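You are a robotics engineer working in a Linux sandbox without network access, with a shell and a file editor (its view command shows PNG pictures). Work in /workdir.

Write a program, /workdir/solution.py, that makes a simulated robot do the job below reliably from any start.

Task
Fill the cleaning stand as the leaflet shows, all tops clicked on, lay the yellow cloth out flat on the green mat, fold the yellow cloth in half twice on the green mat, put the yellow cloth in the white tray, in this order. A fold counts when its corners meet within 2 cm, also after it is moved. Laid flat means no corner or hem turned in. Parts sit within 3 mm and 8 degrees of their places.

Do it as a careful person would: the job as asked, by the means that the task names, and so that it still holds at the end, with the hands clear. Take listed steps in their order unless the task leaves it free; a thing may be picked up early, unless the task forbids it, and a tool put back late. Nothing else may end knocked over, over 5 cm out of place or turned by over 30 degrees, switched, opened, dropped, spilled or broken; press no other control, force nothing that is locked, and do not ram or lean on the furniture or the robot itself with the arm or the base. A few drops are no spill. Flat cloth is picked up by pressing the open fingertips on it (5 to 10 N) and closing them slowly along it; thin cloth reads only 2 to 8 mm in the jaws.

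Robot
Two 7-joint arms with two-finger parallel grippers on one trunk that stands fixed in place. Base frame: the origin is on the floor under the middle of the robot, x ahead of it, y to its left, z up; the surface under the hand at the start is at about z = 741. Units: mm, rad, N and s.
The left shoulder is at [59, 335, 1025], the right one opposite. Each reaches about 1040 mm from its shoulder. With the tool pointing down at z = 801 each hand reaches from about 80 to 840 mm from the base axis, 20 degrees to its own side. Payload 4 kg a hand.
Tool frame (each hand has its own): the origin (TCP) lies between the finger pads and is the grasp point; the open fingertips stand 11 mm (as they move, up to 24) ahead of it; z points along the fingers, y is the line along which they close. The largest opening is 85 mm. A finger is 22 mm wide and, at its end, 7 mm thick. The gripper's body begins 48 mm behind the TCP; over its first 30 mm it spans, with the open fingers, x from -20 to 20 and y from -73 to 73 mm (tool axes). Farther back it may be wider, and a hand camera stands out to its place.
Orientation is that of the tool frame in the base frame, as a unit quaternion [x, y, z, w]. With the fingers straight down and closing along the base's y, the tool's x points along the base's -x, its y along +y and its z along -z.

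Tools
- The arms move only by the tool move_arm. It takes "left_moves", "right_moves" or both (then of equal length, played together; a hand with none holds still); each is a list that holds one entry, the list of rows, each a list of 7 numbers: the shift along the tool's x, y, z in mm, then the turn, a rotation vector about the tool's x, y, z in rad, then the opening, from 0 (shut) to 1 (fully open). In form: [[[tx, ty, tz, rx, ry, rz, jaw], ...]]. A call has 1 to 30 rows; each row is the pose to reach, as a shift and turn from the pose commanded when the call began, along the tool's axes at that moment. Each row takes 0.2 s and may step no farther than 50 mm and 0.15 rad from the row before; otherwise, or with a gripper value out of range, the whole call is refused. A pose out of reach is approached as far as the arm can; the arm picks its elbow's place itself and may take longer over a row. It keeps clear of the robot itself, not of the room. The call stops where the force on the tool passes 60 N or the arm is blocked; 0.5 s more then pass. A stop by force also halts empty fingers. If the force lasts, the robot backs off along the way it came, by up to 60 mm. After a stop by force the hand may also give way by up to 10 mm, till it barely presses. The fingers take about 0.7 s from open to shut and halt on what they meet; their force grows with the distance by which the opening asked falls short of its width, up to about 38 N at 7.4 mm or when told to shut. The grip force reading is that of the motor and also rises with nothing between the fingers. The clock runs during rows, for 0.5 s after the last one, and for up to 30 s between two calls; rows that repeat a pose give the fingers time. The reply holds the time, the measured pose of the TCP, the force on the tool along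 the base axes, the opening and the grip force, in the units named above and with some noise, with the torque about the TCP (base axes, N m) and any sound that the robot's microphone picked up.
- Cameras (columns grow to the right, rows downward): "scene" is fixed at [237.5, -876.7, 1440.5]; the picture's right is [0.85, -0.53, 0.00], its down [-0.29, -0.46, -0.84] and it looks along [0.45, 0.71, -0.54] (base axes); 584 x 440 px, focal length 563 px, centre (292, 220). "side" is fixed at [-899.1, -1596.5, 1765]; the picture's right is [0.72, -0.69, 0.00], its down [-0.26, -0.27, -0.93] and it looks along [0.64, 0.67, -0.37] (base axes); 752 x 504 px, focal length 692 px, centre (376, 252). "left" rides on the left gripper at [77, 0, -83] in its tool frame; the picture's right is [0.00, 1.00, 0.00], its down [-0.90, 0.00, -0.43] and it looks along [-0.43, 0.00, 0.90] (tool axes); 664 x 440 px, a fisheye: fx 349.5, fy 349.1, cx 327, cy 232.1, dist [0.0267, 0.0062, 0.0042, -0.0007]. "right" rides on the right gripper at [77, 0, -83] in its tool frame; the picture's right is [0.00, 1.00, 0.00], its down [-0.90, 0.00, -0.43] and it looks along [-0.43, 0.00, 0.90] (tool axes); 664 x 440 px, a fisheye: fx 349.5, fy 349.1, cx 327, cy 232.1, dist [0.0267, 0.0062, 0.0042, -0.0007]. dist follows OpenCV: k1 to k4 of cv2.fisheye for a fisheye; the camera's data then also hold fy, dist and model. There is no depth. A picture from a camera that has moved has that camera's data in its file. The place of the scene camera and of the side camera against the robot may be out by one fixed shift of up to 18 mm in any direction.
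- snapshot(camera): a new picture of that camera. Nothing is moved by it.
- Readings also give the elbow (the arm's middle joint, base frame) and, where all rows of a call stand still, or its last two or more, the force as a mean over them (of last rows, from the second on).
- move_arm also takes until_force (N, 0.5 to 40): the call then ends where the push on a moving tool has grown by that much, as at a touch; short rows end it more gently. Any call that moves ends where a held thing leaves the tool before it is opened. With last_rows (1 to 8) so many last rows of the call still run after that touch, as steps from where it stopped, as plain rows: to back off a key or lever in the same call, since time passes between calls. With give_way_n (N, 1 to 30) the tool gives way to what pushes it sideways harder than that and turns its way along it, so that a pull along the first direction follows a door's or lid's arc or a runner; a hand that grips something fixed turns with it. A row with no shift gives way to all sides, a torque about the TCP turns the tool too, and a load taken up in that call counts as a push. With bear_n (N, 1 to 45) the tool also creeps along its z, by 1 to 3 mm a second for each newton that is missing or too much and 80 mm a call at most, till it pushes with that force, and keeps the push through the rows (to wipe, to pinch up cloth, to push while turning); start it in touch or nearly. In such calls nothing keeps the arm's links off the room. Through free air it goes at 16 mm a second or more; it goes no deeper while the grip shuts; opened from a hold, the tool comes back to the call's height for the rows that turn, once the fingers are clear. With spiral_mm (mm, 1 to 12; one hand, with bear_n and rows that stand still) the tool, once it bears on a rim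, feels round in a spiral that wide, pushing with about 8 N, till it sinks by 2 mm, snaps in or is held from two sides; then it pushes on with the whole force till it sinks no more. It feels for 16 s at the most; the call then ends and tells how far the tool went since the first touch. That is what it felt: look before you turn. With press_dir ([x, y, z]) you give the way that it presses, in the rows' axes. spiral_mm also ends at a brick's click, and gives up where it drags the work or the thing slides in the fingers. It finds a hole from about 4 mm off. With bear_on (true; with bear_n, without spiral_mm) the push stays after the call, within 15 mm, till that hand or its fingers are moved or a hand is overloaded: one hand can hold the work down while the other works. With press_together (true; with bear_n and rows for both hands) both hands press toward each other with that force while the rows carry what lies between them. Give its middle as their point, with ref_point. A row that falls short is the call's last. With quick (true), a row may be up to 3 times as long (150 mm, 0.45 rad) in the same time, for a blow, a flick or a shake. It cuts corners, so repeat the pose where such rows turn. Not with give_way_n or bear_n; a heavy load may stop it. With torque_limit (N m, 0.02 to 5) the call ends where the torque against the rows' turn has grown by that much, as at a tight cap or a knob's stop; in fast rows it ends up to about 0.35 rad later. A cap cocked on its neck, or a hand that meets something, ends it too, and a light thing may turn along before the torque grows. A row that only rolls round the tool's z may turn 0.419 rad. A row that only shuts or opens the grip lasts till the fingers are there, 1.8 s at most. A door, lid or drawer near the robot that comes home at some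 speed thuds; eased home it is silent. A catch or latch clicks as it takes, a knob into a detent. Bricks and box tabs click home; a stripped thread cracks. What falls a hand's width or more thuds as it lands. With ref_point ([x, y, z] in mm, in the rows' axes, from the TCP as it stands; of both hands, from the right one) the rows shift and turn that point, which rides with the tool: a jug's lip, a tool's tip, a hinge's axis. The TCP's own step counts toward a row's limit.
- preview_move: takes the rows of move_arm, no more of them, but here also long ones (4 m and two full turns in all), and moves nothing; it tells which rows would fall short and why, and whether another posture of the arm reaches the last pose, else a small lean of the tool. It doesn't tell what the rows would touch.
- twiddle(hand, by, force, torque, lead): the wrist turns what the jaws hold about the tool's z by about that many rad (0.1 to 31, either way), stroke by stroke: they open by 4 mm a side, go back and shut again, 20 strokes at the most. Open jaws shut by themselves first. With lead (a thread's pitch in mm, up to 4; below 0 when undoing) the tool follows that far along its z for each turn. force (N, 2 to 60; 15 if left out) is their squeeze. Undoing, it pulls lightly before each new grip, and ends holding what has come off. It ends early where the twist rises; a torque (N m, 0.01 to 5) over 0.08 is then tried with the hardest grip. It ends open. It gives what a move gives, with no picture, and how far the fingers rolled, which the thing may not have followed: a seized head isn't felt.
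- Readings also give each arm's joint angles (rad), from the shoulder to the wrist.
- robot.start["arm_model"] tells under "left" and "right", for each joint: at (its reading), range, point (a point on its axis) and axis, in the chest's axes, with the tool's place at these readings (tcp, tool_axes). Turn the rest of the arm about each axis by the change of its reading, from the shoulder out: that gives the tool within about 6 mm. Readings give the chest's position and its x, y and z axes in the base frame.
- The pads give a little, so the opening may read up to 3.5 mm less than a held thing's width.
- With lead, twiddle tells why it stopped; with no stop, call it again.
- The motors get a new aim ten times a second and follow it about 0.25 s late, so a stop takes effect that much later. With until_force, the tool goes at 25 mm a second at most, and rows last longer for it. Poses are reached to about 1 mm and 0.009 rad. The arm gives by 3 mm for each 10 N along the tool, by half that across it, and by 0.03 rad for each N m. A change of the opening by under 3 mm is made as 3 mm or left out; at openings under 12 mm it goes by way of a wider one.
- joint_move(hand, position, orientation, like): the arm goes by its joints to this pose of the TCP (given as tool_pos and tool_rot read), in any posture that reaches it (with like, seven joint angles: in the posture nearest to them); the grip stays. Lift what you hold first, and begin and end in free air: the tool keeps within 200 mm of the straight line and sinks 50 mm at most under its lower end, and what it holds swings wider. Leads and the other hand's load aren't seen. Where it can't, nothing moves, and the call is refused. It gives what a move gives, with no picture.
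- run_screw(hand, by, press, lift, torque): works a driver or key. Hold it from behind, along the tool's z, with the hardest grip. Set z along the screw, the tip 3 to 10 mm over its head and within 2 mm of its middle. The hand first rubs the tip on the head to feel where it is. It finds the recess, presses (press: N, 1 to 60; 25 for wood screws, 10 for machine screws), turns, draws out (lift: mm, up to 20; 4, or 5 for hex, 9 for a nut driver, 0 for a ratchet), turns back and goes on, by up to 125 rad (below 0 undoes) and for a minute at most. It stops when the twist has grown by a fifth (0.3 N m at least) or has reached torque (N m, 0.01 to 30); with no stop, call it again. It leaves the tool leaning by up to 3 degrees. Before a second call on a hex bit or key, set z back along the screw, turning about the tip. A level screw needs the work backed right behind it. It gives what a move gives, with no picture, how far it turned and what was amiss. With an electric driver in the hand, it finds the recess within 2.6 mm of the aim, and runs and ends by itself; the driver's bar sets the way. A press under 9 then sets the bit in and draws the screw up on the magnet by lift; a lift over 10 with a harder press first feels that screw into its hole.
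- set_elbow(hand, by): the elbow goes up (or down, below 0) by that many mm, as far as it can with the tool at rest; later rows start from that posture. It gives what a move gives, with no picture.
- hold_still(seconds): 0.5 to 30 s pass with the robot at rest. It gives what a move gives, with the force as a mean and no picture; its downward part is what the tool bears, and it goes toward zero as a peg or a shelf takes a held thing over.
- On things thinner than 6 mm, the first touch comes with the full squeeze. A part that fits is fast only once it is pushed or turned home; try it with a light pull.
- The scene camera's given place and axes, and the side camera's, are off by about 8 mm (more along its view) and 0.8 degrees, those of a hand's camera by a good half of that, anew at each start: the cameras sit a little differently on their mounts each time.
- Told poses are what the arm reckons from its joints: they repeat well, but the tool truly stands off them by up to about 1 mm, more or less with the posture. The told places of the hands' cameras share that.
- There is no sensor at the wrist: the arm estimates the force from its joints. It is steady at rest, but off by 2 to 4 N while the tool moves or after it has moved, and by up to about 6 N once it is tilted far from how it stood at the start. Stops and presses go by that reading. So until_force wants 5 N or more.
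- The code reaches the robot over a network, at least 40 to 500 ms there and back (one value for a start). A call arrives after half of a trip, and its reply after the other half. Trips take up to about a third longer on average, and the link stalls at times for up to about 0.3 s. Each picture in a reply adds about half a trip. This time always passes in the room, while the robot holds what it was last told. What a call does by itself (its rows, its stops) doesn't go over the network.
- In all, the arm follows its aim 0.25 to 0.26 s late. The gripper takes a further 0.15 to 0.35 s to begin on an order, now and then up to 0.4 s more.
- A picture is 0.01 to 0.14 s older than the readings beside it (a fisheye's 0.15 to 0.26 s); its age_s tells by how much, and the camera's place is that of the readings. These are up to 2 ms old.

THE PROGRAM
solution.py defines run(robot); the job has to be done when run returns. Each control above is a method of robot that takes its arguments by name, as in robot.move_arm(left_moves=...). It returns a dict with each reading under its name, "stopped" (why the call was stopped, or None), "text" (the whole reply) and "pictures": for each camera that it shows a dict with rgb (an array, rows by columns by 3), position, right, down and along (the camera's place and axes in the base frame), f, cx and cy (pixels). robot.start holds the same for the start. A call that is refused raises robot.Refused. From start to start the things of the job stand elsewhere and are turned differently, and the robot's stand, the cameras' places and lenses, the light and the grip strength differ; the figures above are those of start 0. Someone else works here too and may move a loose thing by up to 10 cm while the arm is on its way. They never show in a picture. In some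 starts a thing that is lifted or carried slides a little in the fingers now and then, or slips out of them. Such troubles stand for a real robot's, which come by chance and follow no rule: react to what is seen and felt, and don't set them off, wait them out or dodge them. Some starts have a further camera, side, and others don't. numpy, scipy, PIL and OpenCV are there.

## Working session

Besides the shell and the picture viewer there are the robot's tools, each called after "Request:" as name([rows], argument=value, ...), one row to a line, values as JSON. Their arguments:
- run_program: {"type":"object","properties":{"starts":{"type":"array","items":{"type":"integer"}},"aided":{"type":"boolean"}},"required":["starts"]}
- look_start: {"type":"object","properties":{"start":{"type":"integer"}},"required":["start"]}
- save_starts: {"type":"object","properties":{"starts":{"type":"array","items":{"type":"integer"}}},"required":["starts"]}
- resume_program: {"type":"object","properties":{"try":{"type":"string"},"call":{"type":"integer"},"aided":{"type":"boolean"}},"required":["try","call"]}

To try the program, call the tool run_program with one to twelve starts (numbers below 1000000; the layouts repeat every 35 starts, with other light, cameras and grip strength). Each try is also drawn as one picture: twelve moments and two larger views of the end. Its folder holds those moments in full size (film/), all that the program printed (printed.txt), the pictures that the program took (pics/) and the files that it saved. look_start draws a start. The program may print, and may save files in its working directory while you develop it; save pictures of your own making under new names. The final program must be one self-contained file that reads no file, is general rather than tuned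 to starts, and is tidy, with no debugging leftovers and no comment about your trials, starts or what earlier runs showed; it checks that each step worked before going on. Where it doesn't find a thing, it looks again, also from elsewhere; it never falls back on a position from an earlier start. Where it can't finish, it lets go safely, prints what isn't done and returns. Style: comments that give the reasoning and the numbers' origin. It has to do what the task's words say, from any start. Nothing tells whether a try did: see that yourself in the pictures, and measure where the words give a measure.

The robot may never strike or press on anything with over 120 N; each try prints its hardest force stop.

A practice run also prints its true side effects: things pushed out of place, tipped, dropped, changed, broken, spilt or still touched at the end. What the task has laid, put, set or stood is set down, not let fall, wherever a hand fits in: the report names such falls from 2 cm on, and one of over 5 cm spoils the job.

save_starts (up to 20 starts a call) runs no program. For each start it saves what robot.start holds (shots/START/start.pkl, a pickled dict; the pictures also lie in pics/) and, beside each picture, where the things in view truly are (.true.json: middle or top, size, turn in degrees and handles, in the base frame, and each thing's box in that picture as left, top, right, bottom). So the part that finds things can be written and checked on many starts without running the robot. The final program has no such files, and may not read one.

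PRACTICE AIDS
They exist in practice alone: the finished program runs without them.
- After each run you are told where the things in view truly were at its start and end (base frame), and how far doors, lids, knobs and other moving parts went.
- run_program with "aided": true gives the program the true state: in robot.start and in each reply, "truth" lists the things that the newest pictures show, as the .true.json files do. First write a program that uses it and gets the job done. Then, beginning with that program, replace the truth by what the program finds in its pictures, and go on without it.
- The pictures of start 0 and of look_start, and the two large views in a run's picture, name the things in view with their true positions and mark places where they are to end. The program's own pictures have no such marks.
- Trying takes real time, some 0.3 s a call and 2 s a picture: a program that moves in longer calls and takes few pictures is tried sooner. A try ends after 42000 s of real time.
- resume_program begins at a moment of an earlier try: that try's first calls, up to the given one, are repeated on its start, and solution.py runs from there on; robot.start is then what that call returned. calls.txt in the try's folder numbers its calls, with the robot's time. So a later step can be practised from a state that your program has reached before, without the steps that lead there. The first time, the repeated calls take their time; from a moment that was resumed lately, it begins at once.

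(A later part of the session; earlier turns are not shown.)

Request:
run_program(starts=[49,50,51,52,53,54,55,56,57,58,59,60], aided=true)

```text
start 49: the program ran to its end; ended at 1320 s after 584 calls; force stops 0; side effects: none; picture: runs/069_start49/film.png
truly, at the start (base frame, mm): screen spray bottle middle [520.0, 434.0, 792.0], turned -106.0 degrees; dust blower bulb middle [482.0, 291.0, 788.0], turned 106.0 degrees; glue remover bottle middle [515.0, 374.0, 782.0], turned -64.0 degrees; swab tube middle [385.0, 281.0, 785.0], turned 9.0 degrees; lens brush middle [569.0, 314.0, 782.0], turned -76.0 degrees; spray cap middle [402.0, 366.0, 761.0], turned 95.0 degrees; blower nozzle middle [454.0, 438.0, 756.0], turned -30.0 degrees; dropper cap middle [365.0, 503.0, 757.0], turned 97.0 degrees; swab cap middle [508.0, 482.0, 757.0], turned 86.0 degrees; yellow cloth middle [518.0, -348.0, 766.0], its own corners [[597.0, -316.0, 749.0], [571.0, -398.0, 750.0], [443.0, -370.0, 749.0], [438.0, -243.0, 749.0]], 31% lying open; green mat top [575.0, 53.0, 750.0], turned -89.0 degrees; tray top [740.0, -292.0, 752.0], turned -66.0 degrees; cleaning stand middle [642.0, 383.0, 763.0], turned -89.0 degrees
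truly, at the end (base frame, mm): screen spray bottle middle [640.0, 459.0, 800.0], turned -105.0 degrees; dust blower bulb middle [642.0, 405.0, 796.0], turned 104.0 degrees; glue remover bottle middle [641.0, 359.0, 790.0], turned -62.0 degrees; swab tube middle [641.0, 323.0, 793.0], turned 8.0 degrees; lens brush middle [641.0, 293.0, 790.0], turned -42.0 degrees; spray cap middle [640.0, 459.0, 835.0], turned 96.0 degrees; blower nozzle middle [642.0, 405.0, 850.0], turned -123.0 degrees; dropper cap middle [641.0, 359.0, 819.0], turned 71.0 degrees; swab cap middle [641.0, 323.0, 825.0], turned 86.0 degrees; yellow cloth middle [726.0, -305.0, 755.0], its own corners [[634.0, -286.0, 760.0], [629.0, -284.0, 757.0], [627.0, -288.0, 754.0], [626.0, -290.0, 753.0]], 26% lying open; green mat top [575.0, 53.0, 750.0], turned -89.0 degrees; tray top [740.0, -292.0, 752.0], turned -66.0 degrees; teal mailer left inner wall middle [516.0, -560.0, 749.0], turned to 0.0 degrees (shut 90.0, open 0.0); teal mailer left wall top middle [516.0, -597.0, 749.0], turned to 0.0 degrees (shut 90.0, open 0.0); teal mailer left front ear middle [417.0, -644.0, 749.0], turned to -0.0 degrees (shut 90.0, open 0.0); teal mailer left outer wall middle [517.0, -635.0, 749.0], turned to 0.0 degrees (shut 90.0, open 0.0)
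truly, parts that move: teal mailer left inner wall turns from 90 (shut) to 0 (open) degrees: 0 at the start, 0 to 0 on the way, 0 at the end; teal mailer left wall top turns from 90 (shut) to 0 (open) degrees: 0 at the start, 0 to 0 on the way, 0 at the end; teal mailer left front ear turns from 90 (shut) to 0 (open) degrees: -0 at the start, -0 to -0 on the way, -0 at the end; teal mailer left outer wall turns from 90 (shut) to 0 (open) degrees: 0 at the start, 0 to 0 on the way, 0 at the end; teal mailer left back ear turns from 90 (shut) to 0 (open) degrees: 0 at the start, 0 to 0 on the way, 0 at the end; teal mailer left lid wing turns from 90 (shut) to 0 (open) degrees: 0 at the start, 0 to 0 on the way, 0 at the end
real 2579 s; Done.

start 50: the program ran to its end; ended at 1174 s after 531 calls; force stops 0; side effects: none; picture: runs/069_start50/film.png
truly, at the start (base frame, mm): screen spray bottle middle [523.0, 427.0, 784.0], turned 167.0 degrees; dust blower bulb middle [557.0, 327.0, 780.0], turned -108.0 degrees; glue remover bottle middle [678.0, 445.0, 773.0], turned 159.0 degrees; swab tube middle [544.0, 237.0, 776.0], turned 142.0 degrees; lens brush middle [439.0, 274.0, 774.0], turned -115.0 degrees; spray cap middle [494.0, 200.0, 752.0], turned 122.0 degrees; blower nozzle middle [470.0, 352.0, 747.0], turned 177.0 degrees; dropper cap middle [458.0, 458.0, 748.0], turned -164.0 degrees; swab cap middle [383.0, 407.0, 748.0], turned -48.0 degrees; yellow cloth middle [460.0, -363.0, 757.0], its own corners [[546.0, -339.0, 740.0], [506.0, -418.0, 740.0], [392.0, -364.0, 740.0], [414.0, -238.0, 740.0]], 31% lying open; green mat top [590.0, -25.0, 742.0], turned -90.0 degrees; tray top [758.0, -361.0, 743.0], turned -84.0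 degrees; white tray middle [758.0, -361.0, 752.0], turned -84.0 degrees; cleaning stand middle [662.0, 304.0, 754.0], turned -90.0 degrees
truly, at the end (base frame, mm): screen spray bottle middle [661.0, 380.0, 791.0], turned 167.0 degrees; dust blower bulb middle [662.0, 327.0, 788.0], turned -109.0 degrees; glue remover bottle middle [661.0, 279.0, 781.0], turned 158.0 degrees; swab tube middle [660.0, 244.0, 784.0], turned 142.0 degrees; lens brush middle [661.0, 214.0, 782.0], turned -115.0 degrees; spray cap middle [661.0, 380.0, 827.0], turned 123.0 degrees; blower nozzle middle [662.0, 327.0, 842.0], turned -135.0 degrees; dropper cap middle [661.0, 279.0, 810.0], turned 46.0 degrees; swab cap middle [660.0, 244.0, 817.0], turned -47.0 degrees; yellow cloth middle [734.0, -369.0, 747.0], its own corners [[652.0, -325.0, 764.0], [653.0, -323.0, 766.0], [656.0, -327.0, 764.0], [651.0, -328.0, 763.0]], 26% lying open; green mat top [590.0, -25.0, 742.0], turned -90.0 degrees; tray top [758.0, -361.0, 743.0], turned -84.0 degrees; teal mailer left inner wall middle [522.0, -637.0, 741.0], turned to 0.0 degrees (shut 90.0, open 0.0); teal mailer left wall top middle [522.0, -674.0, 741.0], turned to 0.0 degrees (shut 90.0, open 0.0); teal mailer left front ear middle [422.0, -719.0, 741.0], turned to -0.0 degrees (shut 90.0, open 0.0); teal mailer left outer wall middle [521.0, -712.0, 741.0], turned to 0.0 degrees (shut 90.0, open 0.0)
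truly, parts that move: teal mailer left inner wall turns from 90 (shut) to 0 (open) degrees: 0 at the start, 0 to 0 on the way, 0 at the end; teal mailer left wall top turns from 90 (shut) to 0 (open) degrees: 0 at the start, 0 to 0 on the way, 0 at the end; teal mailer left front ear turns from 90 (shut) to 0 (open) degrees: -0 at the start, -0 to -0 on the way, -0 at the end; teal mailer left outer wall turns from 90 (shut) to 0 (open) degrees: 0 at the start, 0 to 0 on the way, 0 at the end; teal mailer left back ear turns from 90 (shut) to 0 (open) degrees: 0 at the start, 0 to 0 on the way, 0 at the end; teal mailer left lid wing turns from 90 (shut) to 0 (open) degrees: 0 at the start, 0 to 0 on the way, 0 at the end
real 1927 s; Done.

start 51: the program ran to its end; ended at 1885 s after 834 calls; force stops 0; side effects: none; picture: runs/069_start51/film.png
truly, at the start (base frame, mm): screen spray bottle middle [553.0, 445.0, 781.0], turned 29.0 degrees; dust blower bulb middle [448.0, 469.0, 777.0], turned 64.0 degrees; glue remover bottle middle [603.0, 408.0, 771.0], turned -96.0 degrees; swab tube middle [390.0, 225.0, 774.0], turned -92.0 degrees; lens brush middle [570.0, 310.0, 771.0], turned -112.0 degrees; spray cap middle [445.0, 276.0, 750.0], turned 32.0 degrees; blower nozzle middle [538.0, 260.0, 745.0], turned -20.0 degrees; dropper cap middle [742.0, 242.0, 745.0], turned -138.0 degrees; swab cap middle [403.0, 362.0, 746.0], turned 117.0 degrees; yellow cloth middle [429.0, -352.0, 755.0], its own corners [[512.0, -316.0, 738.0], [479.0, -395.0, 738.0], [354.0, -368.0, 738.0], [386.0, -252.0, 738.0]], 28% lying open; green mat top [584.0, -15.0, 739.0], turned -94.0 degrees; tray top [691.0, -402.0, 741.0], turned -85.0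 degrees; cleaning stand middle [675.0, 309.0, 752.0], turned -94.0 degrees
truly, at the end (base frame, mm): screen spray bottle middle [679.0, 385.0, 789.0], turned 31.0 degrees; dust blower bulb middle [676.0, 331.0, 785.0], turned 59.0 degrees; glue remover bottle middle [673.0, 285.0, 779.0], turned -122.0 degrees; swab tube middle [670.0, 250.0, 782.0], turned -91.0 degrees; lens brush middle [668.0, 219.0, 779.0], turned -112.0 degrees; spray cap middle [679.0, 385.0, 824.0], turned 34.0 degrees; blower nozzle middle [676.0, 331.0, 839.0], turned -106.0 degrees; dropper cap middle [673.0, 285.0, 807.0], turned 78.0 degrees; swab cap middle [670.0, 250.0, 814.0], turned 118.0 degrees; yellow cloth middle [672.0, -410.0, 745.0], its own corners [[592.0, -362.0, 748.0], [587.0, -357.0, 747.0], [587.0, -357.0, 743.0], [584.0, -359.0, 742.0]], 27% lying open; green mat top [584.0, -15.0, 739.0], turned -94.0 degrees; tray top [691.0, -402.0, 741.0], turned -85.0 degrees; teal mailer left inner wall middle [481.0, -622.0, 738.0], turned to 0.0 degrees (shut 90.0, open 0.0); teal mailer left wall top middle [479.0, -659.0, 738.0], turned to 0.0 degrees (shut 90.0, open 0.0); teal mailer left front ear middle [376.0, -698.0, 738.0], turned to -0.0 degrees (shut 90.0, open 0.0); teal mailer left outer wall middle [476.0, -697.0, 738.0], turned to 0.0 degrees (shut 90.0, open 0.0)
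truly, parts that move: teal mailer left inner wall turns from 90 (shut) to 0 (open) degrees: 0 at the start, 0 to 0 on the way, 0 at the end; teal mailer left wall top turns from 90 (shut) to 0 (open) degrees: 0 at the start, 0 to 0 on the way, 0 at the end; teal mailer left front ear turns from 90 (shut) to 0 (open) degrees: -0 at the start, -0 to -0 on the way, -0 at the end; teal mailer left outer wall turns from 90 (shut) to 0 (open) degrees: 0 at the start, 0 to 0 on the way, 0 at the end; teal mailer left back ear turns from 90 (shut) to 0 (open) degrees: 0 at the start, 0 to 0 on the way, 0 at the end; teal mailer left lid wing turns from 90 (shut) to 0 (open) degrees: 0 at the start, 0 to 0 on the way, 0 at the end
real 3848 s; Done.

start 52: the program ran to its end; ended at 1367 s after 605 calls; force stops 0; side effects: none; picture: runs/069_start52/film.png
truly, at the start (base frame, mm): screen spray bottle middle [420.0, 368.0, 790.0], turned -84.0 degrees; dust blower bulb middle [569.0, 360.0, 786.0], turned -26.0 degrees; glue remover bottle middle [392.0, 537.0, 780.0], turned -6.0 degrees; swab tube middle [385.0, 313.0, 783.0], turned -66.0 degrees; lens brush middle [433.0, 312.0, 780.0], turned -75.0 degrees; spray cap middle [349.0, 480.0, 759.0], turned -73.0 degrees; blower nozzle middle [562.0, 419.0, 754.0], turned 25.0 degrees; dropper cap middle [463.0, 384.0, 754.0], turned 107.0 degrees; swab cap middle [529.0, 567.0, 755.0], turned 52.0 degrees; yellow cloth middle [553.0, -315.0, 765.0], its own corners [[619.0, -242.0, 746.0], [644.0, -332.0, 746.0], [503.0, -396.0, 746.0], [469.0, -258.0, 746.0]], 30% lying open; green mat top [609.0, 102.0, 748.0], turned -83.0 degrees; tray top [926.0, -136.0, 750.0], turned -116.0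 degrees; cleaning stand middle [640.0, 438.0, 761.0], turned -83.0 degrees
truly, at the end (base frame, mm): screen spray bottle middle [632.0, 514.0, 798.0], turned -87.0 degrees; dust blower bulb middle [637.0, 460.0, 794.0], turned -23.0 degrees; glue remover bottle middle [644.0, 413.0, 788.0], turned -5.0 degrees; swab tube middle [646.0, 378.0, 791.0], turned -98.0 degrees; lens brush middle [650.0, 349.0, 788.0], turned -75.0 degrees; spray cap middle [632.0, 514.0, 833.0], turned -71.0 degrees; blower nozzle middle [637.0, 460.0, 848.0], turned -40.0 degrees; dropper cap middle [644.0, 413.0, 816.0], turned -110.0 degrees; swab cap middle [646.0, 378.0, 823.0], turned 52.0 degrees; yellow cloth middle [926.0, -133.0, 753.0], its own corners [[879.0, -51.0, 757.0], [876.0, -49.0, 756.0], [873.0, -50.0, 752.0], [872.0, -49.0, 751.0]], 26% lying open; green mat top [609.0, 102.0, 748.0], turned -83.0 degrees; tray top [926.0, -136.0, 750.0], turned -116.0 degrees; teal mailer left front ear middle [526.0, -607.0, 747.0], turned to -0.0 degrees (shut 90.0, open 0.0); teal mailer left inner wall middle [615.0, -513.0, 747.0], turned to 0.0 degrees (shut 90.0, open 0.0); teal mailer left wall top middle [619.0, -550.0, 747.0], turned to 0.0 degrees (shut 90.0, open 0.0); teal mailer left outer wall middle [624.0, -588.0, 747.0], turned to 0.0 degrees (shut 90.0, open 0.0)
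truly, parts that move: teal mailer left front ear turns from 90 (shut) to 0 (open) degrees: -0 at the start, -0 to -0 on the way, -0 at the end; teal mailer left inner wall turns from 90 (shut) to 0 (open) degrees: 0 at the start, 0 to 0 on the way, 0 at the end; teal mailer left wall top turns from 90 (shut) to 0 (open) degrees: 0 at the start, 0 to 0 on the way, 0 at the end; teal mailer left outer wall turns from 90 (shut) to 0 (open) degrees: 0 at the start, 0 to 0 on the way, 0 at the end; teal mailer left back ear turns from 90 (shut) to 0 (open) degrees: 0 at the start, 0 to 0 on the way, 0 at the end; teal mailer left lid wing turns from 90 (shut) to 0 (open) degrees: 0 at the start, 0 to 0 on the way, 0 at the end
real 2578 s; Done.

start 53: the program ran to its end; ended at 1588 s after 708 calls; force stops 0; side effects: none; picture: runs/069_start53/film.png
truly, at the start (base frame, mm): screen spray bottle middle [554.0, 491.0, 777.0], turned 7.0 degrees; dust blower bulb middle [519.0, 273.0, 774.0], turned 8.0 degrees; glue remover bottle middle [449.0, 331.0, 767.0], turned -83.0 degrees; swab tube middle [442.0, 259.0, 770.0], turned 60.0 degrees; lens brush middle [402.0, 248.0, 768.0], turned -54.0 degrees; spray cap middle [437.0, 486.0, 746.0], turned -53.0 degrees; blower nozzle middle [360.0, 275.0, 741.0], turned -101.0 degrees; dropper cap middle [477.0, 396.0, 742.0], turned -107.0 degrees; swab cap middle [530.0, 220.0, 742.0], turned -65.0 degrees; yellow cloth middle [496.0, -381.0, 750.0], its own corners [[576.0, -338.0, 734.0], [553.0, -423.0, 734.0], [423.0, -419.0, 734.0], [396.0, -291.0, 734.0]], 33% lying open; green mat top [588.0, 10.0, 735.0], turned -86.0 degrees; tray top [898.0, -285.0, 737.0], turned -69.0 degrees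; cleaning stand middle [635.0, 344.0, 748.0], turned -86.0 degrees
truly, at the end (base frame, mm): screen spray bottle middle [631.0, 420.0, 785.0], turned 7.0 degrees; dust blower bulb middle [633.0, 366.0, 782.0], turned 20.0 degrees; glue remover bottle middle [636.0, 319.0, 775.0], turned -84.0 degrees; swab tube middle [639.0, 284.0, 778.0], turned 103.0 degrees; lens brush middle [641.0, 254.0, 776.0], turned -54.0 degrees; spray cap middle [631.0, 420.0, 820.0], turned -53.0 degrees; blower nozzle middle [634.0, 366.0, 835.0], turned 66.0 degrees; dropper cap middle [636.0, 319.0, 804.0], turned -99.0 degrees; swab cap middle [639.0, 284.0, 810.0], turned -67.0 degrees; yellow cloth middle [899.0, -276.0, 742.0], its own corners [[821.0, -219.0, 738.0], [818.0, -222.0, 743.0], [815.0, -220.0, 742.0], [822.0, -218.0, 739.0]], 25% lying open; green mat top [588.0, 10.0, 735.0], turned -86.0 degrees; tray top [898.0, -285.0, 737.0], turned -69.0 degrees; teal mailer left inner wall middle [565.0, -605.0, 735.0], turned to 0.0 degrees (shut 90.0, open 0.0); teal mailer left front ear middle [471.0, -694.0, 735.0], turned to -0.0 degrees (shut 90.0, open 0.0); teal mailer left wall top middle [568.0, -642.0, 735.0], turned to 0.0 degrees (shut 90.0, open 0.0); teal mailer left outer wall middle [570.0, -680.0, 735.0], turned to 0.0 degrees (shut 90.0, open 0.0)
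truly, parts that move: teal mailer left inner wall turns from 90 (shut) to 0 (open) degrees: 0 at the start, 0 to 0 on the way, 0 at the end; teal mailer left front ear turns from 90 (shut) to 0 (open) degrees: -0 at the start, -0 to -0 on the way, -0 at the end; teal mailer left wall top turns from 90 (shut) to 0 (open) degrees: 0 at the start, 0 to 0 on the way, 0 at the end; teal mailer left outer wall turns from 90 (shut) to 0 (open) degrees: 0 at the start, 0 to 0 on the way, 0 at the end; teal mailer left back ear turns from 90 (shut) to 0 (open) degrees: 0 at the start, 0 to 0 on the way, 0 at the end; teal mailer left lid wing turns from 90 (shut) to 0 (open) degrees: 0 at the start, 0 to 0 on the way, 0 at the end
real 2973 s; Done.

start 54: the program ran to its end; ended at 1256 s after 489 calls; force stops 0; side effects: none; picture: runs/069_start54/film.png
truly, at the start (base frame, mm): screen spray bottle middle [534.0, 415.0, 789.0], turned -32.0 degrees; dust blower bulb middle [532.0, 343.0, 785.0], turned -67.0 degrees; glue remover bottle middle [477.0, 477.0, 779.0], turned 1.0 degrees; swab tube middle [465.0, 337.0, 782.0], turned 81.0 degrees; lens brush middle [485.0, 215.0, 779.0], turned -93.0 degrees; spray cap middle [614.0, 258.0, 758.0], turned -59.0 degrees; blower nozzle middle [602.0, 450.0, 753.0], turned 36.0 degrees; dropper cap middle [711.0, 79.0, 756.0], turned 73.0 degrees; swab cap middle [427.0, 232.0, 754.0], turned -10.0 degrees; yellow cloth middle [509.0, -369.0, 764.0], its own corners [[585.0, -381.0, 746.0], [532.0, -438.0, 748.0], [439.0, -348.0, 746.0], [544.0, -270.0, 746.0]], 23% lying open; green mat top [602.0, -22.0, 747.0], turned -95.0 degrees; tray top [827.0, -375.0, 749.0], turned -62.0 degrees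; cleaning stand middle [700.0, 301.0, 760.0], turned -95.0 degrees
truly, at the end (base frame, mm): screen spray bottle middle [705.0, 376.0, 797.0], turned -34.0 degrees; dust blower bulb middle [700.0, 324.0, 793.0], turned -45.0 degrees; glue remover bottle middle [697.0, 276.0, 787.0], turned 1.0 degrees; swab tube middle [693.0, 241.0, 790.0], turned 80.0 degrees; lens brush middle [691.0, 211.0, 787.0], turned -94.0 degrees; spray cap middle [705.0, 376.0, 832.0], turned -106.0 degrees; blower nozzle middle [700.0, 324.0, 847.0], turned -129.0 degrees; dropper cap middle [697.0, 276.0, 816.0], turned 63.0 degrees; swab cap middle [693.0, 241.0, 822.0], turned -11.0 degrees; yellow cloth middle [830.0, -369.0, 753.0], its own corners [[746.0, -323.0, 750.0], [742.0, -324.0, 756.0], [743.0, -320.0, 756.0], [748.0, -324.0, 752.0]], 26% lying open; green mat top [602.0, -22.0, 747.0], turned -95.0 degrees; tray top [827.0, -375.0, 749.0], turned -62.0 degrees; teal mailer left inner wall middle [486.0, -626.0, 746.0], turned to 0.0 degrees (shut 90.0, open 0.0); teal mailer left wall top middle [483.0, -663.0, 746.0], turned to 0.0 degrees (shut 90.0, open 0.0); teal mailer left front ear middle [380.0, -700.0, 746.0], turned to -0.0 degrees (shut 90.0, open 0.0); teal mailer left outer wall middle [480.0, -701.0, 746.0], turned to 0.0 degrees (shut 90.0, open 0.0)
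truly, parts that move: teal mailer left inner wall turns from 90 (shut) to 0 (open) degrees: 0 at the start, 0 to 0 on the way, 0 at the end; teal mailer left wall top turns from 90 (shut) to 0 (open) degrees: 0 at the start, 0 to 0 on the way, 0 at the end; teal mailer left front ear turns from 90 (shut) to 0 (open) degrees: -0 at the start, -0 to -0 on the way, -0 at the end; teal mailer left outer wall turns from 90 (shut) to 0 (open) degrees: 0 at the start, 0 to 0 on the way, 0 at the end; teal mailer left back ear turns from 90 (shut) to 0 (open) degrees: 0 at the start, 0 to 0 on the way, 0 at the end; teal mailer left lid wing turns from 90 (shut) to 0 (open) degrees: 0 at the start, 0 to 0 on the way, 0 at the end
real 1901 s; Done.

start 55: the program ran to its end; ended at 1296 s after 544 calls; force stops 0; side effects: none; picture: runs/069_start55/film.png
truly, at the start (base frame, mm): screen spray bottle middle [500.0, 509.0, 784.0], turned -129.0 degrees; dust blower bulb middle [534.0, 426.0, 780.0], turned -68.0 degrees; glue remover bottle middle [507.0, 265.0, 773.0], turned 81.0 degrees; swab tube middle [652.0, 338.0, 776.0], turned 142.0 degrees; lens brush middle [465.0, 306.0, 774.0], turned -90.0 degrees; spray cap middle [469.0, 364.0, 752.0], turned -177.0 degrees; blower nozzle middle [567.0, 351.0, 747.0], turned -96.0 degrees; dropper cap middle [569.0, 290.0, 748.0], turned -157.0 degrees; swab cap middle [620.0, 265.0, 748.0], turned -45.0 degrees; yellow cloth middle [497.0, -358.0, 757.0], its own corners [[570.0, -305.0, 740.0], [576.0, -395.0, 741.0], [434.0, -411.0, 740.0], [391.0, -269.0, 740.0]], 33% lying open; green mat top [620.0, 23.0, 742.0], turned -97.0 degrees; tray top [820.0, -329.0, 743.0], turned -90.0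 degrees; cleaning stand middle [728.0, 343.0, 754.0], turned -97.0 degrees
truly, at the end (base frame, mm): screen spray bottle middle [736.0, 418.0, 791.0], turned -128.0 degrees; dust blower bulb middle [731.0, 365.0, 788.0], turned -64.0 degrees; glue remover bottle middle [726.0, 317.0, 781.0], turned 81.0 degrees; swab tube middle [722.0, 283.0, 784.0], turned 141.0 degrees; lens brush middle [717.0, 253.0, 782.0], turned -91.0 degrees; spray cap middle [736.0, 418.0, 827.0], turned -175.0 degrees; blower nozzle middle [731.0, 365.0, 842.0], turned -121.0 degrees; dropper cap middle [726.0, 317.0, 810.0], turned 58.0 degrees; swab cap middle [722.0, 283.0, 817.0], turned -46.0 degrees; yellow cloth middle [811.0, -330.0, 747.0], its own corners [[735.0, -268.0, 746.0], [734.0, -267.0, 747.0], [737.0, -272.0, 752.0], [732.0, -269.0, 744.0]], 26% lying open; green mat top [620.0, 23.0, 742.0], turned -97.0 degrees; tray top [820.0, -329.0, 743.0], turned -90.0 degrees; teal mailer left inner wall middle [486.0, -577.0, 741.0], turned to 0.0 degrees (shut 90.0, open 0.0); teal mailer left wall top middle [482.0, -614.0, 741.0], turned to 0.0 degrees (shut 90.0, open 0.0); teal mailer left front ear middle [377.0, -648.0, 741.0], turned to -0.0 degrees (shut 90.0, open 0.0); teal mailer left outer wall middle [477.0, -652.0, 741.0], turned to 0.0 degrees (shut 90.0, open 0.0)
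truly, parts that move: teal mailer left inner wall turns from 90 (shut) to 0 (open) degrees: 0 at the start, 0 to 0 on the way, 0 at the end; teal mailer left wall top turns from 90 (shut) to 0 (open) degrees: 0 at the start, 0 to 0 on the way, 0 at the end; teal mailer left front ear turns from 90 (shut) to 0 (open) degrees: -0 at the start, -0 to -0 on the way, -0 at the end; teal mailer left outer wall turns from 90 (shut) to 0 (open) degrees: 0 at the start, 0 to 0 on the way, 0 at the end; teal mailer left back ear turns from 90 (shut) to 0 (open) degrees: 0 at the start, 0 to 0 on the way, 0 at the end; teal mailer left lid wing turns from 90 (shut) to 0 (open) degrees: 0 at the start, 0 to 0 on the way, 0 at the end
real 2115 s; Done.

start 56: the program ran to its end; ended at 1870 s after 798 calls; force stops 0; side effects: none; picture: runs/069_start56/film.png
truly, at the start (base frame, mm): screen spray bottle middle [461.0, 386.0, 775.0], turned 101.0 degrees; dust blower bulb middle [523.0, 490.0, 771.0], turned 164.0 degrees; glue remover bottle middle [591.0, 421.0, 765.0], turned 45.0 degrees; swab tube middle [518.0, 307.0, 768.0], turned 104.0 degrees; lens brush middle [576.0, 303.0, 765.0], turned -112.0 degrees; spray cap middle [649.0, 426.0, 744.0], turned -5.0 degrees; blower nozzle middle [498.0, 236.0, 739.0], turned 173.0 degrees; dropper cap middle [665.0, 497.0, 739.0], turned 150.0 degrees; swab cap middle [645.0, 314.0, 740.0], turned -93.0 degrees; yellow cloth middle [652.0, -413.0, 750.0], its own corners [[720.0, -364.0, 731.0], [729.0, -444.0, 731.0], [590.0, -456.0, 731.0], [637.0, -325.0, 750.0]], 23% lying open; green mat top [687.0, 9.0, 733.0], turned -86.0 degrees; tray top [897.0, -335.0, 735.0], turned -100.0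 degrees; cleaning stand middle [734.0, 343.0, 746.0], turned -86.0 degrees
truly, at the end (base frame, mm): screen spray bottle middle [728.0, 418.0, 783.0], turned 99.0 degrees; dust blower bulb middle [732.0, 365.0, 779.0], turned 161.0 degrees; glue remover bottle middle [736.0, 316.0, 773.0], turned 41.0 degrees; swab tube middle [738.0, 282.0, 776.0], turned 68.0 degrees; lens brush middle [740.0, 253.0, 773.0], turned -112.0 degrees; spray cap middle [728.0, 418.0, 818.0], turned -41.0 degrees; blower nozzle middle [732.0, 365.0, 833.0], turned -100.0 degrees; dropper cap middle [736.0, 316.0, 801.0], turned 22.0 degrees; swab cap middle [738.0, 282.0, 808.0], turned -95.0 degrees; yellow cloth middle [900.0, -323.0, 740.0], its own corners [[853.0, -237.0, 751.0], [854.0, -247.0, 754.0], [851.0, -238.0, 735.0], [856.0, -247.0, 747.0]], 25% lying open; green mat top [687.0, 9.0, 733.0], turned -86.0 degrees; tray top [897.0, -335.0, 735.0], turned -100.0 degrees; teal mailer left front ear middle [571.0, -696.0, 732.0], turned to -0.0 degrees (shut 90.0, open 0.0); teal mailer left inner wall middle [665.0, -606.0, 732.0], turned to 0.0 degrees (shut 90.0, open 0.0); teal mailer left wall top middle [668.0, -643.0, 732.0], turned to 0.0 degrees (shut 90.0, open 0.0)
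truly, parts that move: teal mailer left front ear turns from 90 (shut) to 0 (open) degrees: -0 at the start, -0 to -0 on the way, -0 at the end; teal mailer left inner wall turns from 90 (shut) to 0 (open) degrees: 0 at the start, 0 to 0 on the way, 0 at the end; teal mailer left wall top turns from 90 (shut) to 0 (open) degrees: 0 at the start, 0 to 0 on the way, 0 at the end; teal mailer left back ear turns from 90 (shut) to 0 (open) degrees: 0 at the start, 0 to 0 on the way, 0 at the end; teal mailer left outer wall turns from 90 (shut) to 0 (open) degrees: 0 at the start, 0 to 0 on the way, 0 at the end; teal mailer left lid wing turns from 90 (shut) to 0 (open) degrees: 0 at the start, 0 to 0 on the way, 0 at the end
real 3466 s; Done.

start 57: the program ran to its end; ended at 2177 s after 909 calls; force stops 0; side effects: none; picture: runs/069_start57/film.png
truly, at the start (base frame, mm): screen spray bottle middle [530.0, 463.0, 785.0], turned 88.0 degrees; dust blower bulb middle [594.0, 286.0, 782.0], turned -100.0 degrees; glue remover bottle middle [441.0, 376.0, 775.0], turned -114.0 degrees; swab tube middle [511.0, 400.0, 778.0], turned 45.0 degrees; lens brush middle [543.0, 290.0, 776.0], turned -67.0 degrees; spray cap middle [469.0, 304.0, 754.0], turned 125.0 degrees; blower nozzle middle [553.0, 387.0, 749.0], turned -88.0 degrees; dropper cap middle [532.0, 247.0, 750.0], turned 102.0 degrees; swab cap middle [610.0, 394.0, 750.0], turned 116.0 degrees; yellow cloth middle [542.0, -362.0, 758.0], its own corners [[624.0, -334.0, 760.0], [602.0, -415.0, 743.0], [459.0, -407.0, 742.0], [451.0, -262.0, 742.0]], 34% lying open; green mat top [625.0, -23.0, 743.0], turned -91.0 degrees; tray top [887.0, -361.0, 745.0], turned -116.0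 degrees
truly, at the end (base frame, mm): screen spray bottle middle [704.0, 382.0, 793.0], turned 91.0 degrees; dust blower bulb middle [703.0, 328.0, 790.0], turned -138.0 degrees; glue remover bottle middle [702.0, 281.0, 783.0], turned -113.0 degrees; swab tube middle [700.0, 246.0, 786.0], turned 46.0 degrees; lens brush middle [700.0, 216.0, 784.0], turned -67.0 degrees; spray cap middle [704.0, 382.0, 828.0], turned 127.0 degrees; blower nozzle middle [703.0, 328.0, 843.0], turned -134.0 degrees; dropper cap middle [702.0, 281.0, 812.0], turned -113.0 degrees; swab cap middle [700.0, 246.0, 818.0], turned 95.0 degrees; yellow cloth middle [895.0, -347.0, 750.0], its own corners [[872.0, -252.0, 746.0], [870.0, -253.0, 750.0], [870.0, -248.0, 752.0], [861.0, -260.0, 751.0]], 26% lying open; green mat top [625.0, -23.0, 743.0], turned -91.0 degrees; tray top [887.0, -361.0, 745.0], turned -116.0 degrees; teal mailer left inner wall middle [548.0, -633.0, 743.0], turned to 0.0 degrees (shut 90.0, open 0.0); teal mailer left wall top middle [547.0, -670.0, 743.0], turned to 0.0 degrees (shut 90.0, open 0.0); teal mailer left front ear middle [446.0, -714.0, 743.0], turned to -0.0 degrees (shut 90.0, open 0.0); teal mailer left outer wall middle [546.0, -708.0, 743.0], turned to 0.0 degrees (shut 90.0, open 0.0)
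truly, parts that move: teal mailer left inner wall turns from 90 (shut) to 0 (open) degrees: 0 at the start, 0 to 0 on the way, 0 at the end; teal mailer left wall top turns from 90 (shut) to 0 (open) degrees: 0 at the start, 0 to 0 on the way, 0 at the end; teal mailer left front ear turns from 90 (shut) to 0 (open) degrees: -0 at the start, -0 to -0 on the way, -0 at the end; teal mailer left outer wall turns from 90 (shut) to 0 (open) degrees: 0 at the start, 0 to 0 on the way, 0 at the end; teal mailer left back ear turns from 90 (shut) to 0 (open) degrees: 0 at the start, 0 to 0 on the way, 0 at the end; teal mailer left lid wing turns from 90 (shut) to 0 (open) degrees: 0 at the start, 0 to 0 on the way, 0 at the end
real 4377 s; Not done: spread, fold and put away the yellow cloth. Reason: dev time limit.

start 58: the program ran to its end; ended at 1187 s after 530 calls; force stops 0; side effects: none; picture: runs/069_start58/film.png
truly, at the start (base frame, mm): screen spray bottle middle [518.0, 190.0, 791.0], turned 61.0 degrees; dust blower bulb middle [480.0, 337.0, 787.0], turned 113.0 degrees; glue remover bottle middle [544.0, 317.0, 781.0], turned -52.0 degrees; swab tube middle [432.0, 444.0, 784.0], turned -113.0 degrees; lens brush middle [508.0, 243.0, 781.0], turned -63.0 degrees; spray cap middle [586.0, 366.0, 760.0], turned 15.0 degrees; blower nozzle middle [438.0, 237.0, 755.0], turned -33.0 degrees; dropper cap middle [483.0, 422.0, 755.0], turned 59.0 degrees; swab cap middle [534.0, 426.0, 756.0], turned 155.0 degrees; yellow cloth middle [443.0, -399.0, 765.0], its own corners [[528.0, -368.0, 748.0], [504.0, -449.0, 749.0], [367.0, -429.0, 748.0], [366.0, -291.0, 750.0]], 31% lying open; green mat top [589.0, -37.0, 749.0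], turned -94.0 degrees; tray top [687.0, -428.0, 751.0], turned -80.0 degrees; cleaning stand middle [680.0, 287.0, 762.0], turned -94.0 degrees
truly, at the end (base frame, mm): screen spray bottle middle [684.0, 363.0, 799.0], turned 60.0 degrees; dust blower bulb middle [680.0, 309.0, 795.0], turned 99.0 degrees; glue remover bottle middle [678.0, 262.0, 789.0], turned -51.0 degrees; swab tube middle [677.0, 227.0, 792.0], turned -114.0 degrees; lens brush middle [674.0, 197.0, 789.0], turned -64.0 degrees; spray cap middle [684.0, 363.0, 834.0], turned 14.0 degrees; blower nozzle middle [681.0, 309.0, 849.0], turned 47.0 degrees; dropper cap middle [678.0, 262.0, 817.0], turned 62.0 degrees; swab cap middle [677.0, 227.0, 824.0], turned 109.0 degrees; yellow cloth middle [679.0, -433.0, 755.0], its own corners [[593.0, -383.0, 753.0], [598.0, -382.0, 755.0], [601.0, -379.0, 758.0], [590.0, -387.0, 752.0]], 26% lying open; green mat top [589.0, -37.0, 749.0], turned -94.0 degrees; tray top [687.0, -428.0, 751.0], turned -80.0 degrees; teal mailer left inner wall middle [485.0, -644.0, 748.0], turned to 0.0 degrees (shut 90.0, open 0.0); teal mailer left wall top middle [483.0, -681.0, 748.0], turned to 0.0 degrees (shut 90.0, open 0.0); teal mailer left front ear middle [381.0, -720.0, 748.0], turned to -0.0 degrees (shut 90.0, open 0.0); teal mailer left outer wall middle [481.0, -719.0, 748.0], turned to 0.0 degrees (shut 90.0, open 0.0)
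truly, parts that move: teal mailer left inner wall turns from 90 (shut) to 0 (open) degrees: 0 at the start, 0 to 0 on the way, 0 at the end; teal mailer left wall top turns from 90 (shut) to 0 (open) degrees: 0 at the start, 0 to 0 on the way, 0 at the end; teal mailer left front ear turns from 90 (shut) to 0 (open) degrees: -0 at the start, -0 to -0 on the way, -0 at the end; teal mailer left outer wall turns from 90 (shut) to 0 (open) degrees: 0 at the start, 0 to 0 on the way, 0 at the end; teal mailer left back ear turns from 90 (shut) to 0 (open) degrees: 0 at the start, 0 to 0 on the way, 0 at the end; teal mailer left lid wing turns from 90 (shut) to 0 (open) degrees: 0 at the start, 0 to 0 on the way, 0 at the end
real 2031 s; Done.

start 59: the program ran to its end; ended at 2265 s after 974 calls; force stops 0; side effects: none; picture: runs/069_start59/film.png
truly, at the start (base frame, mm): screen spray bottle middle [530.0, 151.0, 781.0], turned 128.0 degrees; dust blower bulb middle [614.0, 171.0, 777.0], turned 180.0 degrees; glue remover bottle middle [645.0, 286.0, 771.0], turned 166.0 degrees; swab tube middle [469.0, 323.0, 774.0], turned -176.0 degrees; lens brush middle [596.0, 236.0, 771.0], turned -65.0 degrees; spray cap middle [543.0, 293.0, 750.0], turned 157.0 degrees; blower nozzle middle [574.0, 374.0, 745.0], turned -50.0 degrees; dropper cap middle [492.0, 240.0, 745.0], turned -107.0 degrees; swab cap middle [494.0, 368.0, 746.0], turned 27.0 degrees; yellow cloth middle [502.0, -446.0, 753.0], its own corners [[588.0, -443.0, 738.0], [538.0, -512.0, 738.0], [429.0, -439.0, 738.0], [463.0, -324.0, 738.0]], 30% lying open; green mat top [624.0, -89.0, 739.0], turned -94.0 degrees; tray top [759.0, -468.0, 741.0], turned -88.0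 degrees; cleaning stand middle [718.0, 235.0, 752.0], turned -94.0 degrees
truly, at the end (base frame, mm): screen spray bottle middle [724.0, 311.0, 789.0], turned 127.0 degrees; dust blower bulb middle [720.0, 258.0, 785.0], turned 179.0 degrees; glue remover bottle middle [715.0, 210.0, 779.0], turned 109.0 degrees; swab tube middle [713.0, 176.0, 782.0], turned -177.0 degrees; lens brush middle [711.0, 146.0, 779.0], turned -65.0 degrees; spray cap middle [724.0, 311.0, 824.0], turned 158.0 degrees; blower nozzle middle [720.0, 258.0, 839.0], turned 54.0 degrees; dropper cap middle [715.0, 210.0, 807.0], turned -111.0 degrees; swab cap middle [713.0, 176.0, 814.0], turned 25.0 degrees; yellow cloth middle [606.0, -68.0, 742.0], its own corners [[696.0, -254.0, 744.0], [709.0, 1.0, 740.0], [525.0, 121.0, 739.0], [422.0, -148.0, 740.0]], 93% lying open; green mat top [624.0, -89.0, 739.0], turned -94.0 degrees; tray top [759.0, -468.0, 741.0], turned -88.0 degrees; teal mailer left inner wall middle [515.0, -694.0, 738.0], turned to 0.0 degrees (shut 90.0, open 0.0); teal mailer left wall top middle [513.0, -731.0, 738.0], turned to 0.0 degrees (shut 90.0, open 0.0); teal mailer left front ear middle [410.0, -770.0, 738.0], turned to -0.0 degrees (shut 90.0, open 0.0); teal mailer left outer wall middle [510.0, -769.0, 738.0], turned to 0.0 degrees (shut 90.0, open 0.0)
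truly, parts that move: teal mailer left inner wall turns from 90 (shut) to 0 (open) degrees: 0 at the start, 0 to 0 on the way, 0 at the end; teal mailer left wall top turns from 90 (shut) to 0 (open) degrees: 0 at the start, 0 to 0 on the way, 0 at the end; teal mailer left front ear turns from 90 (shut) to 0 (open) degrees: -0 at the start, -0 to -0 on the way, -0 at the end; teal mailer left outer wall turns from 90 (shut) to 0 (open) degrees: 0 at the start, 0 to 0 on the way, 0 at the end; teal mailer left back ear turns from 90 (shut) to 0 (open) degrees: 0 at the start, 0 to 0 on the way, 0 at the end
real 5651 s; Not done: spread, fold and put away the yellow cloth. Reason: dev time limit.

start 60: the program ran to its end; ended at 2117 s after 840 calls; force stops 0; side effects: none; picture: runs/069_start60/film.png
truly, at the start (base frame, mm): screen spray bottle middle [577.0, 452.0, 778.0], turned -69.0 degrees; dust blower bulb middle [643.0, 503.0, 774.0], turned 159.0 degrees; glue remover bottle middle [581.0, 504.0, 768.0], turned -66.0 degrees; swab tube middle [596.0, 287.0, 771.0], turned 99.0 degrees; lens brush middle [640.0, 390.0, 768.0], turned -78.0 degrees; spray cap middle [508.0, 492.0, 747.0], turned 171.0 degrees; blower nozzle middle [546.0, 401.0, 742.0], turned -166.0 degrees; dropper cap middle [543.0, 294.0, 742.0], turned 41.0 degrees; swab cap middle [674.0, 428.0, 743.0], turned -74.0 degrees; yellow cloth middle [638.0, -362.0, 752.0], its own corners [[722.0, -338.0, 734.0], [688.0, -415.0, 736.0], [544.0, -385.0, 741.0], [566.0, -260.0, 734.0]], 27% lying open; green mat top [699.0, 51.0, 736.0], turned -86.0 degrees; tray top [1023.0, -204.0, 738.0], turned -110.0 degrees; cleaning stand middle [746.0, 385.0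, 749.0], turned -86.0 degrees
truly, at the end (base frame, mm): screen spray bottle middle [741.0, 460.0, 786.0], turned -71.0 degrees; dust blower bulb middle [744.0, 406.0, 782.0], turned 122.0 degrees; glue remover bottle middle [748.0, 358.0, 776.0], turned -66.0 degrees; swab tube middle [749.0, 324.0, 779.0], turned 99.0 degrees; lens brush middle [752.0, 294.0, 776.0], turned -78.0 degrees; spray cap middle [741.0, 460.0, 821.0], turned 170.0 degrees; blower nozzle middle [744.0, 407.0, 836.0], turned -124.0 degrees; dropper cap middle [748.0, 358.0, 804.0], turned 74.0 degrees; swab cap middle [749.0, 324.0, 811.0], turned -142.0 degrees; yellow cloth middle [1053.0, -203.0, 745.0], its own corners [[1032.0, -107.0, 738.0], [1009.0, -115.0, 743.0], [1049.0, -107.0, 738.0], [1036.0, -109.0, 739.0]], 26% lying open; green mat top [699.0, 51.0, 736.0], turned -86.0 degrees; tray top [1023.0, -204.0, 738.0], turned -110.0 degrees; teal mailer left front ear middle [586.0, -654.0, 735.0], turned to -0.0 degrees (shut 90.0, open 0.0); teal mailer left inner wall middle [679.0, -564.0, 735.0], turned to 0.0 degrees (shut 90.0, open 0.0); teal mailer left wall top middle [682.0, -601.0, 735.0], turned to 0.0 degrees (shut 90.0, open 0.0)
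truly, parts that move: teal mailer left front ear turns from 90 (shut) to 0 (open) degrees: -0 at the start, -0 to -0 on the way, -0 at the end; teal mailer left inner wall turns from 90 (shut) to 0 (open) degrees: 0 at the start, 0 to 0 on the way, 0 at the end; teal mailer left wall top turns from 90 (shut) to 0 (open) degrees: 0 at the start, 0 to 0 on the way, 0 at the end; teal mailer left back ear turns from 90 (shut) to 0 (open) degrees: 0 at the start, 0 to 0 on the way, 0 at the end; teal mailer left outer wall turns from 90 (shut) to 0 (open) degrees: 0 at the start, 0 to 0 on the way, 0 at the end; teal mailer left lid wing turns from 90 (shut) to 0 (open) degrees: 0 at the start, 0 to 0 on the way, 0 at the end
real 4272 s; Not done: spread, fold and put away the yellow cloth. Reason: dev time limit.
```

```bash
cd /workdir; python3 dev/cs.py 69
```

```text
49: stand(0 troubles) | .31#72 r0.0 P2.5 l1.5 c309 .49#83 !(no second corner lies open) r2.5 c289 l2.1 c303 .44#99 g3.2:2.8 P2.5 .69#102 | .93#103 f1.5 P2.5/2.1 .78#109 | 1.01#110 FLAT P2.5/2.5 | .50#116 oh23/28 R(10,3,0.95,0) F3.2:4.2/2.9:3.7 | .26#125 S9 R(7,6,0.96,0) E4.8 S8 | .26#131 S11 R(4,4,0.97,0) in-4 Done.
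50: stand(0 troubles) | .30#72 r2.1 l2.1 c317 .51#82 g2.3:7.8 P2.3 .66#85 | .84#86 f1.2 P2.3/2.3 .82#92 | 1.01#93 FLAT P3.1/3.1 | .50#99 oh25/28 R(1,3,0.98,0) F3.1:3.3/3.1:4.1 | .26#108 S7 R(4,8,0.97,0) E6.1 S7 | .26#114 S6 R(3,2,0.98,0) in-0 Done.
51: stand(1 troubles) | .26#80 r3.0 l1.9 c283 r1.9 c302 l1.9 c322 .58#105 g3.3:2.2 P1.9 .75#108 | .96#109 f1.5 P9.6/6.3 .79#115 | 1.00#116 IRON | .74#117 P2.2 l1.9 c199 !(commanded pose is now the measured one) | .42#126 r0.0 P3.3 l1.9 c286 r1.5 c295 l1.9 c329 .69#151 g1.9:43.1 P1.9 .74#154 | .93#155 f1.4 P3.3/1.9 .78#161 | 1.00#162 FLAT P2.2/2.2 | .50#168 oh25/27 R(3,3,0.98,0) F3.3:2.3/2.2:14.5 | .26#177 S8 R(4,6,0.96,0) E4.4 S9 | .25#183 S10 R(2,0.79,0.98,0) in-5 Done.
52: stand(1 troubles) | .29#78 r2.0 l2.0 c309 .43#87 !(no second corner lies open) r2.0 c324 l2.0 c320 .60#105 g2.9:3.0 P2.0 .75#108 | .94#109 f1.4 P5.9/2.9 .77#115 | 1.00#116 FLAT P2.3/2.3 | .50#122 oh22/27 R(5,2,0.98,0) F2.9:12.4/2.9:3.0 | .26#131 S9 R(5,11,0.95,0) E4.9 S8 | .25#137 S9 R(4,1,0.97,0) in-13 Done.
53: stand(0 troubles) | .31#71 r0.0 P2.4 l2.0 c321 .49#83 !(no second corner lies open) r2.0 c315 l2.0 c298 .56#99 g3.5:0.4 P2.0 .71#102 | 1.00#103 FLAT P2.4/4.0 !(the cloth is not in the fingers) | .91#108 f-0.0 P2.9/2.4 .82#114 | 1.00#115 FLAT P4.0/3.3 !(the cloth is not in the fingers) | .91#120 f-0.0 P6.4/2.4 .82#126 | 1.00#127 FLAT P2.4/2.4 | .49#133 oh27/27 R(2,3,0.97,0) F3.3:4.8/3.5:0.4 !(the cloth is not in the fingers) | .50#137 oh27/28 R(2,3,0.97,0) F3.3:3.3/2.9:4.7 | .26#146 S11 R(3,10,0.96,0) E5.3 S11 | .25#152 S8 R(5,1,0.94,0) in-9 Done.
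54: stand(0 troubles) | .22#74 r2.4 l2.0 c292 .48#83 g3.6:2.5 P2.0 .63#86 | 1.00#87 FLAT P2.4/2.4 | .50#93 oh22/24 R(7,3,0.97,0) F3.2:2.2/3.2:1.4 | .26#102 S13 R(3,10,0.97,0) E4.0 S13 | .25#108 S7 R(5,3,0.97,0) in-8 Done.
55: stand(1 troubles) | .32#78 r0.0 P2.1 l2.1 c328 .52#90 g3.6:3.2 P2.1 .78#93 | .96#94 f1.5 P2.3/2.3 .81#100 | 1.01#101 FLAT P2.3/2.3 | .50#107 oh25/30 R(5,4,0.96,0) F2.7:13.7/2.7:6.1 | .26#116 S10 R(5,9,0.96,0) E6.1 S10 | .25#122 S10 R(2,2,0.99,0) in-18 Done.
56: stand(0 troubles) | .23#73 r2.9 l2.0 c172 r2.0 c319 l2.0 c319 .50#97 g3.2:4.8 P3.2 .66#100 | .98#101 f-0.1 P10.8/2.3 .80#107 | 1.00#108 f-0.0 P10.4/2.3 .81#114 | 1.00#115 IRON | .38#116 r1.6 l3.6 c311 .48#125 g3.2:1.2 P2.3 .55#128 | .93#129 f-0.1 P3.2/2.3 .80#135 | 1.00#136 FLAT P2.3/2.3 | .49#142 oh26/27 R(4,2,0.97,0) F4.0:1.0/12.4:0.0 !(the cloth is not in the fingers) | .49#146 oh24/27 R(3,3,0.96,0) F3.6:1.5/3.6:0.4 !(the cloth is not in the fingers) | .49#150 oh25/28 R(3,3,0.96,0) F3.6:1.3/2.9:11.6 | .26#159 S20 R(5,5,0.97,0) E5.2 S20 | .25#165 S21 R(3,5,0.93,0) in-13 Done.
57: stand(0 troubles) | .32#72 r0.0 P4.0 l2.0 c327 .50#84 g2.8:4.2 P2.8 .73#87 | .94#88 f1.6 P2.4/3.6 !(the cloth is not in the fingers) | .92#93 f0.1 P2.4/2.8 .64#99 !(the cloth is out of reach) | .24#100 r3.6 l2.0 c206 r2.0 c331 l2.0 c320 .55#122 g3.2:16.0 P3.2 .72#125 | .97#126 f1.5 P2.4/3.2 .73#132 | 1.00#133 f0.0 P2.8/2.4 .75#139 | .99#140 IRON | .74#141 r0.0 P2.4 l2.0 c361 .52#153 g4.0:0.0 P2.0 .68#156 | .90#157 f1.2 P4.0/2.4 .78#163 | .99#164 f1.6 P3.2/6.4 .76#170 | .99#171 FLAT P2.4/2.4 | .49#177 oh27/24 R(5,2,0.97,0) F2.4:21.3/2.4:17.6 | .26#186 S11 R(3,9,0.96,0) E6.0 S11 NOT:he yellow cloth. Reason: dev time limit.
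58: stand(0 troubles) | .30#72 r0.0 P2.4 l2.0 c317 .50#83 g2.4:19.8 P2.4 .55#86 | .73#87 f1.2 P8.4/2.8 .82#93 | 1.00#94 FLAT P3.6/2.8 | .49#100 oh23/30 R(3,3,0.97,0) F2.8:8.9/2.8:10.6 | .26#109 S15 R(5,8,0.96,0) E4.8 S13 | .26#115 S15 R(5,2,0.97,0) in-20 Done.
59: stand(1 troubles) | .29#82 r1.7 l1.9 c313 .47#94 !(no second corner lies open) r2.4 c307 l1.9 c336 .65#109 g3.1:3.3 P3.1 .78#112 | .96#113 f1.5 P3.1/6.5 .82#119 | 1.01#120 FLAT P2.4/2.4 | .50#126 oh22/26 R(4,3,0.98,0) F3.6:1.1/2.4:15.0 !(commanded pose is now the measured one) | .50#130 oh22/26 R(4,4,0.97,0) F3.1:7.9/2.4:18.8 | .25#139 R(3,5,0.97,223) P3.6 l5.3 c200 r4.1 c200 l2.4 c230 r2.4 c239 l3.1 c257 r3.1 c201 l6.7 c230 r1.9 c205 l1.9 c268 !(the cloth stays tangled) | .20#218 r4.8 l1.7 c246 r1.9 c304 l1.9 c337 .55#242 g4.1:2.8 P2.4 .68#245 NOT:he yellow cloth. Reason: dev time limit.
60: stand(0 troubles) | .27#72 r2.2 l1.9 c303 .48#81 g3.0:3.8 P1.9 .78#84 | 1.00#85 FLAT P2.2/2.2 | .50#91 oh22/25 R(3,4,0.97,0) F2.2:44.3/4.1:0.1 !(the cloth is not in the fingers) | .50#95 oh23/25 R(3,4,0.97,0) F2.2:43.1/3.0:3.4 !(commanded pose is now the measured one) | .50#99 oh23/25 R(3,5,0.97,0) F2.2:44.8/3.7:0.5 !(the cloth is not in the fingers) | .50#103 P1.9 l6.3 c237 r1.9 c258 l3.0 c265 r2.2 c196 l1.9 c274 r1.9 c314 l1.9 c315 .58#160 g3.3:3.0 P2.2 .71#163 | .89#164 f-0.3 P2.2/3.0 .80#170 | 1.00#171 FLAT P2.2/2.2 | .51#177 oh23/26 R(11,3,0.96,0) F3.0:15.7/3.0:11.3 | .27#186 S25 R(4,13,0.95,0) E4.1 S24 | .28#192 S41 R(28,8,0.89,0) !( is no place to take hold of the cloth) NOT:he yellow cloth. Reason: dev time limit.
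```

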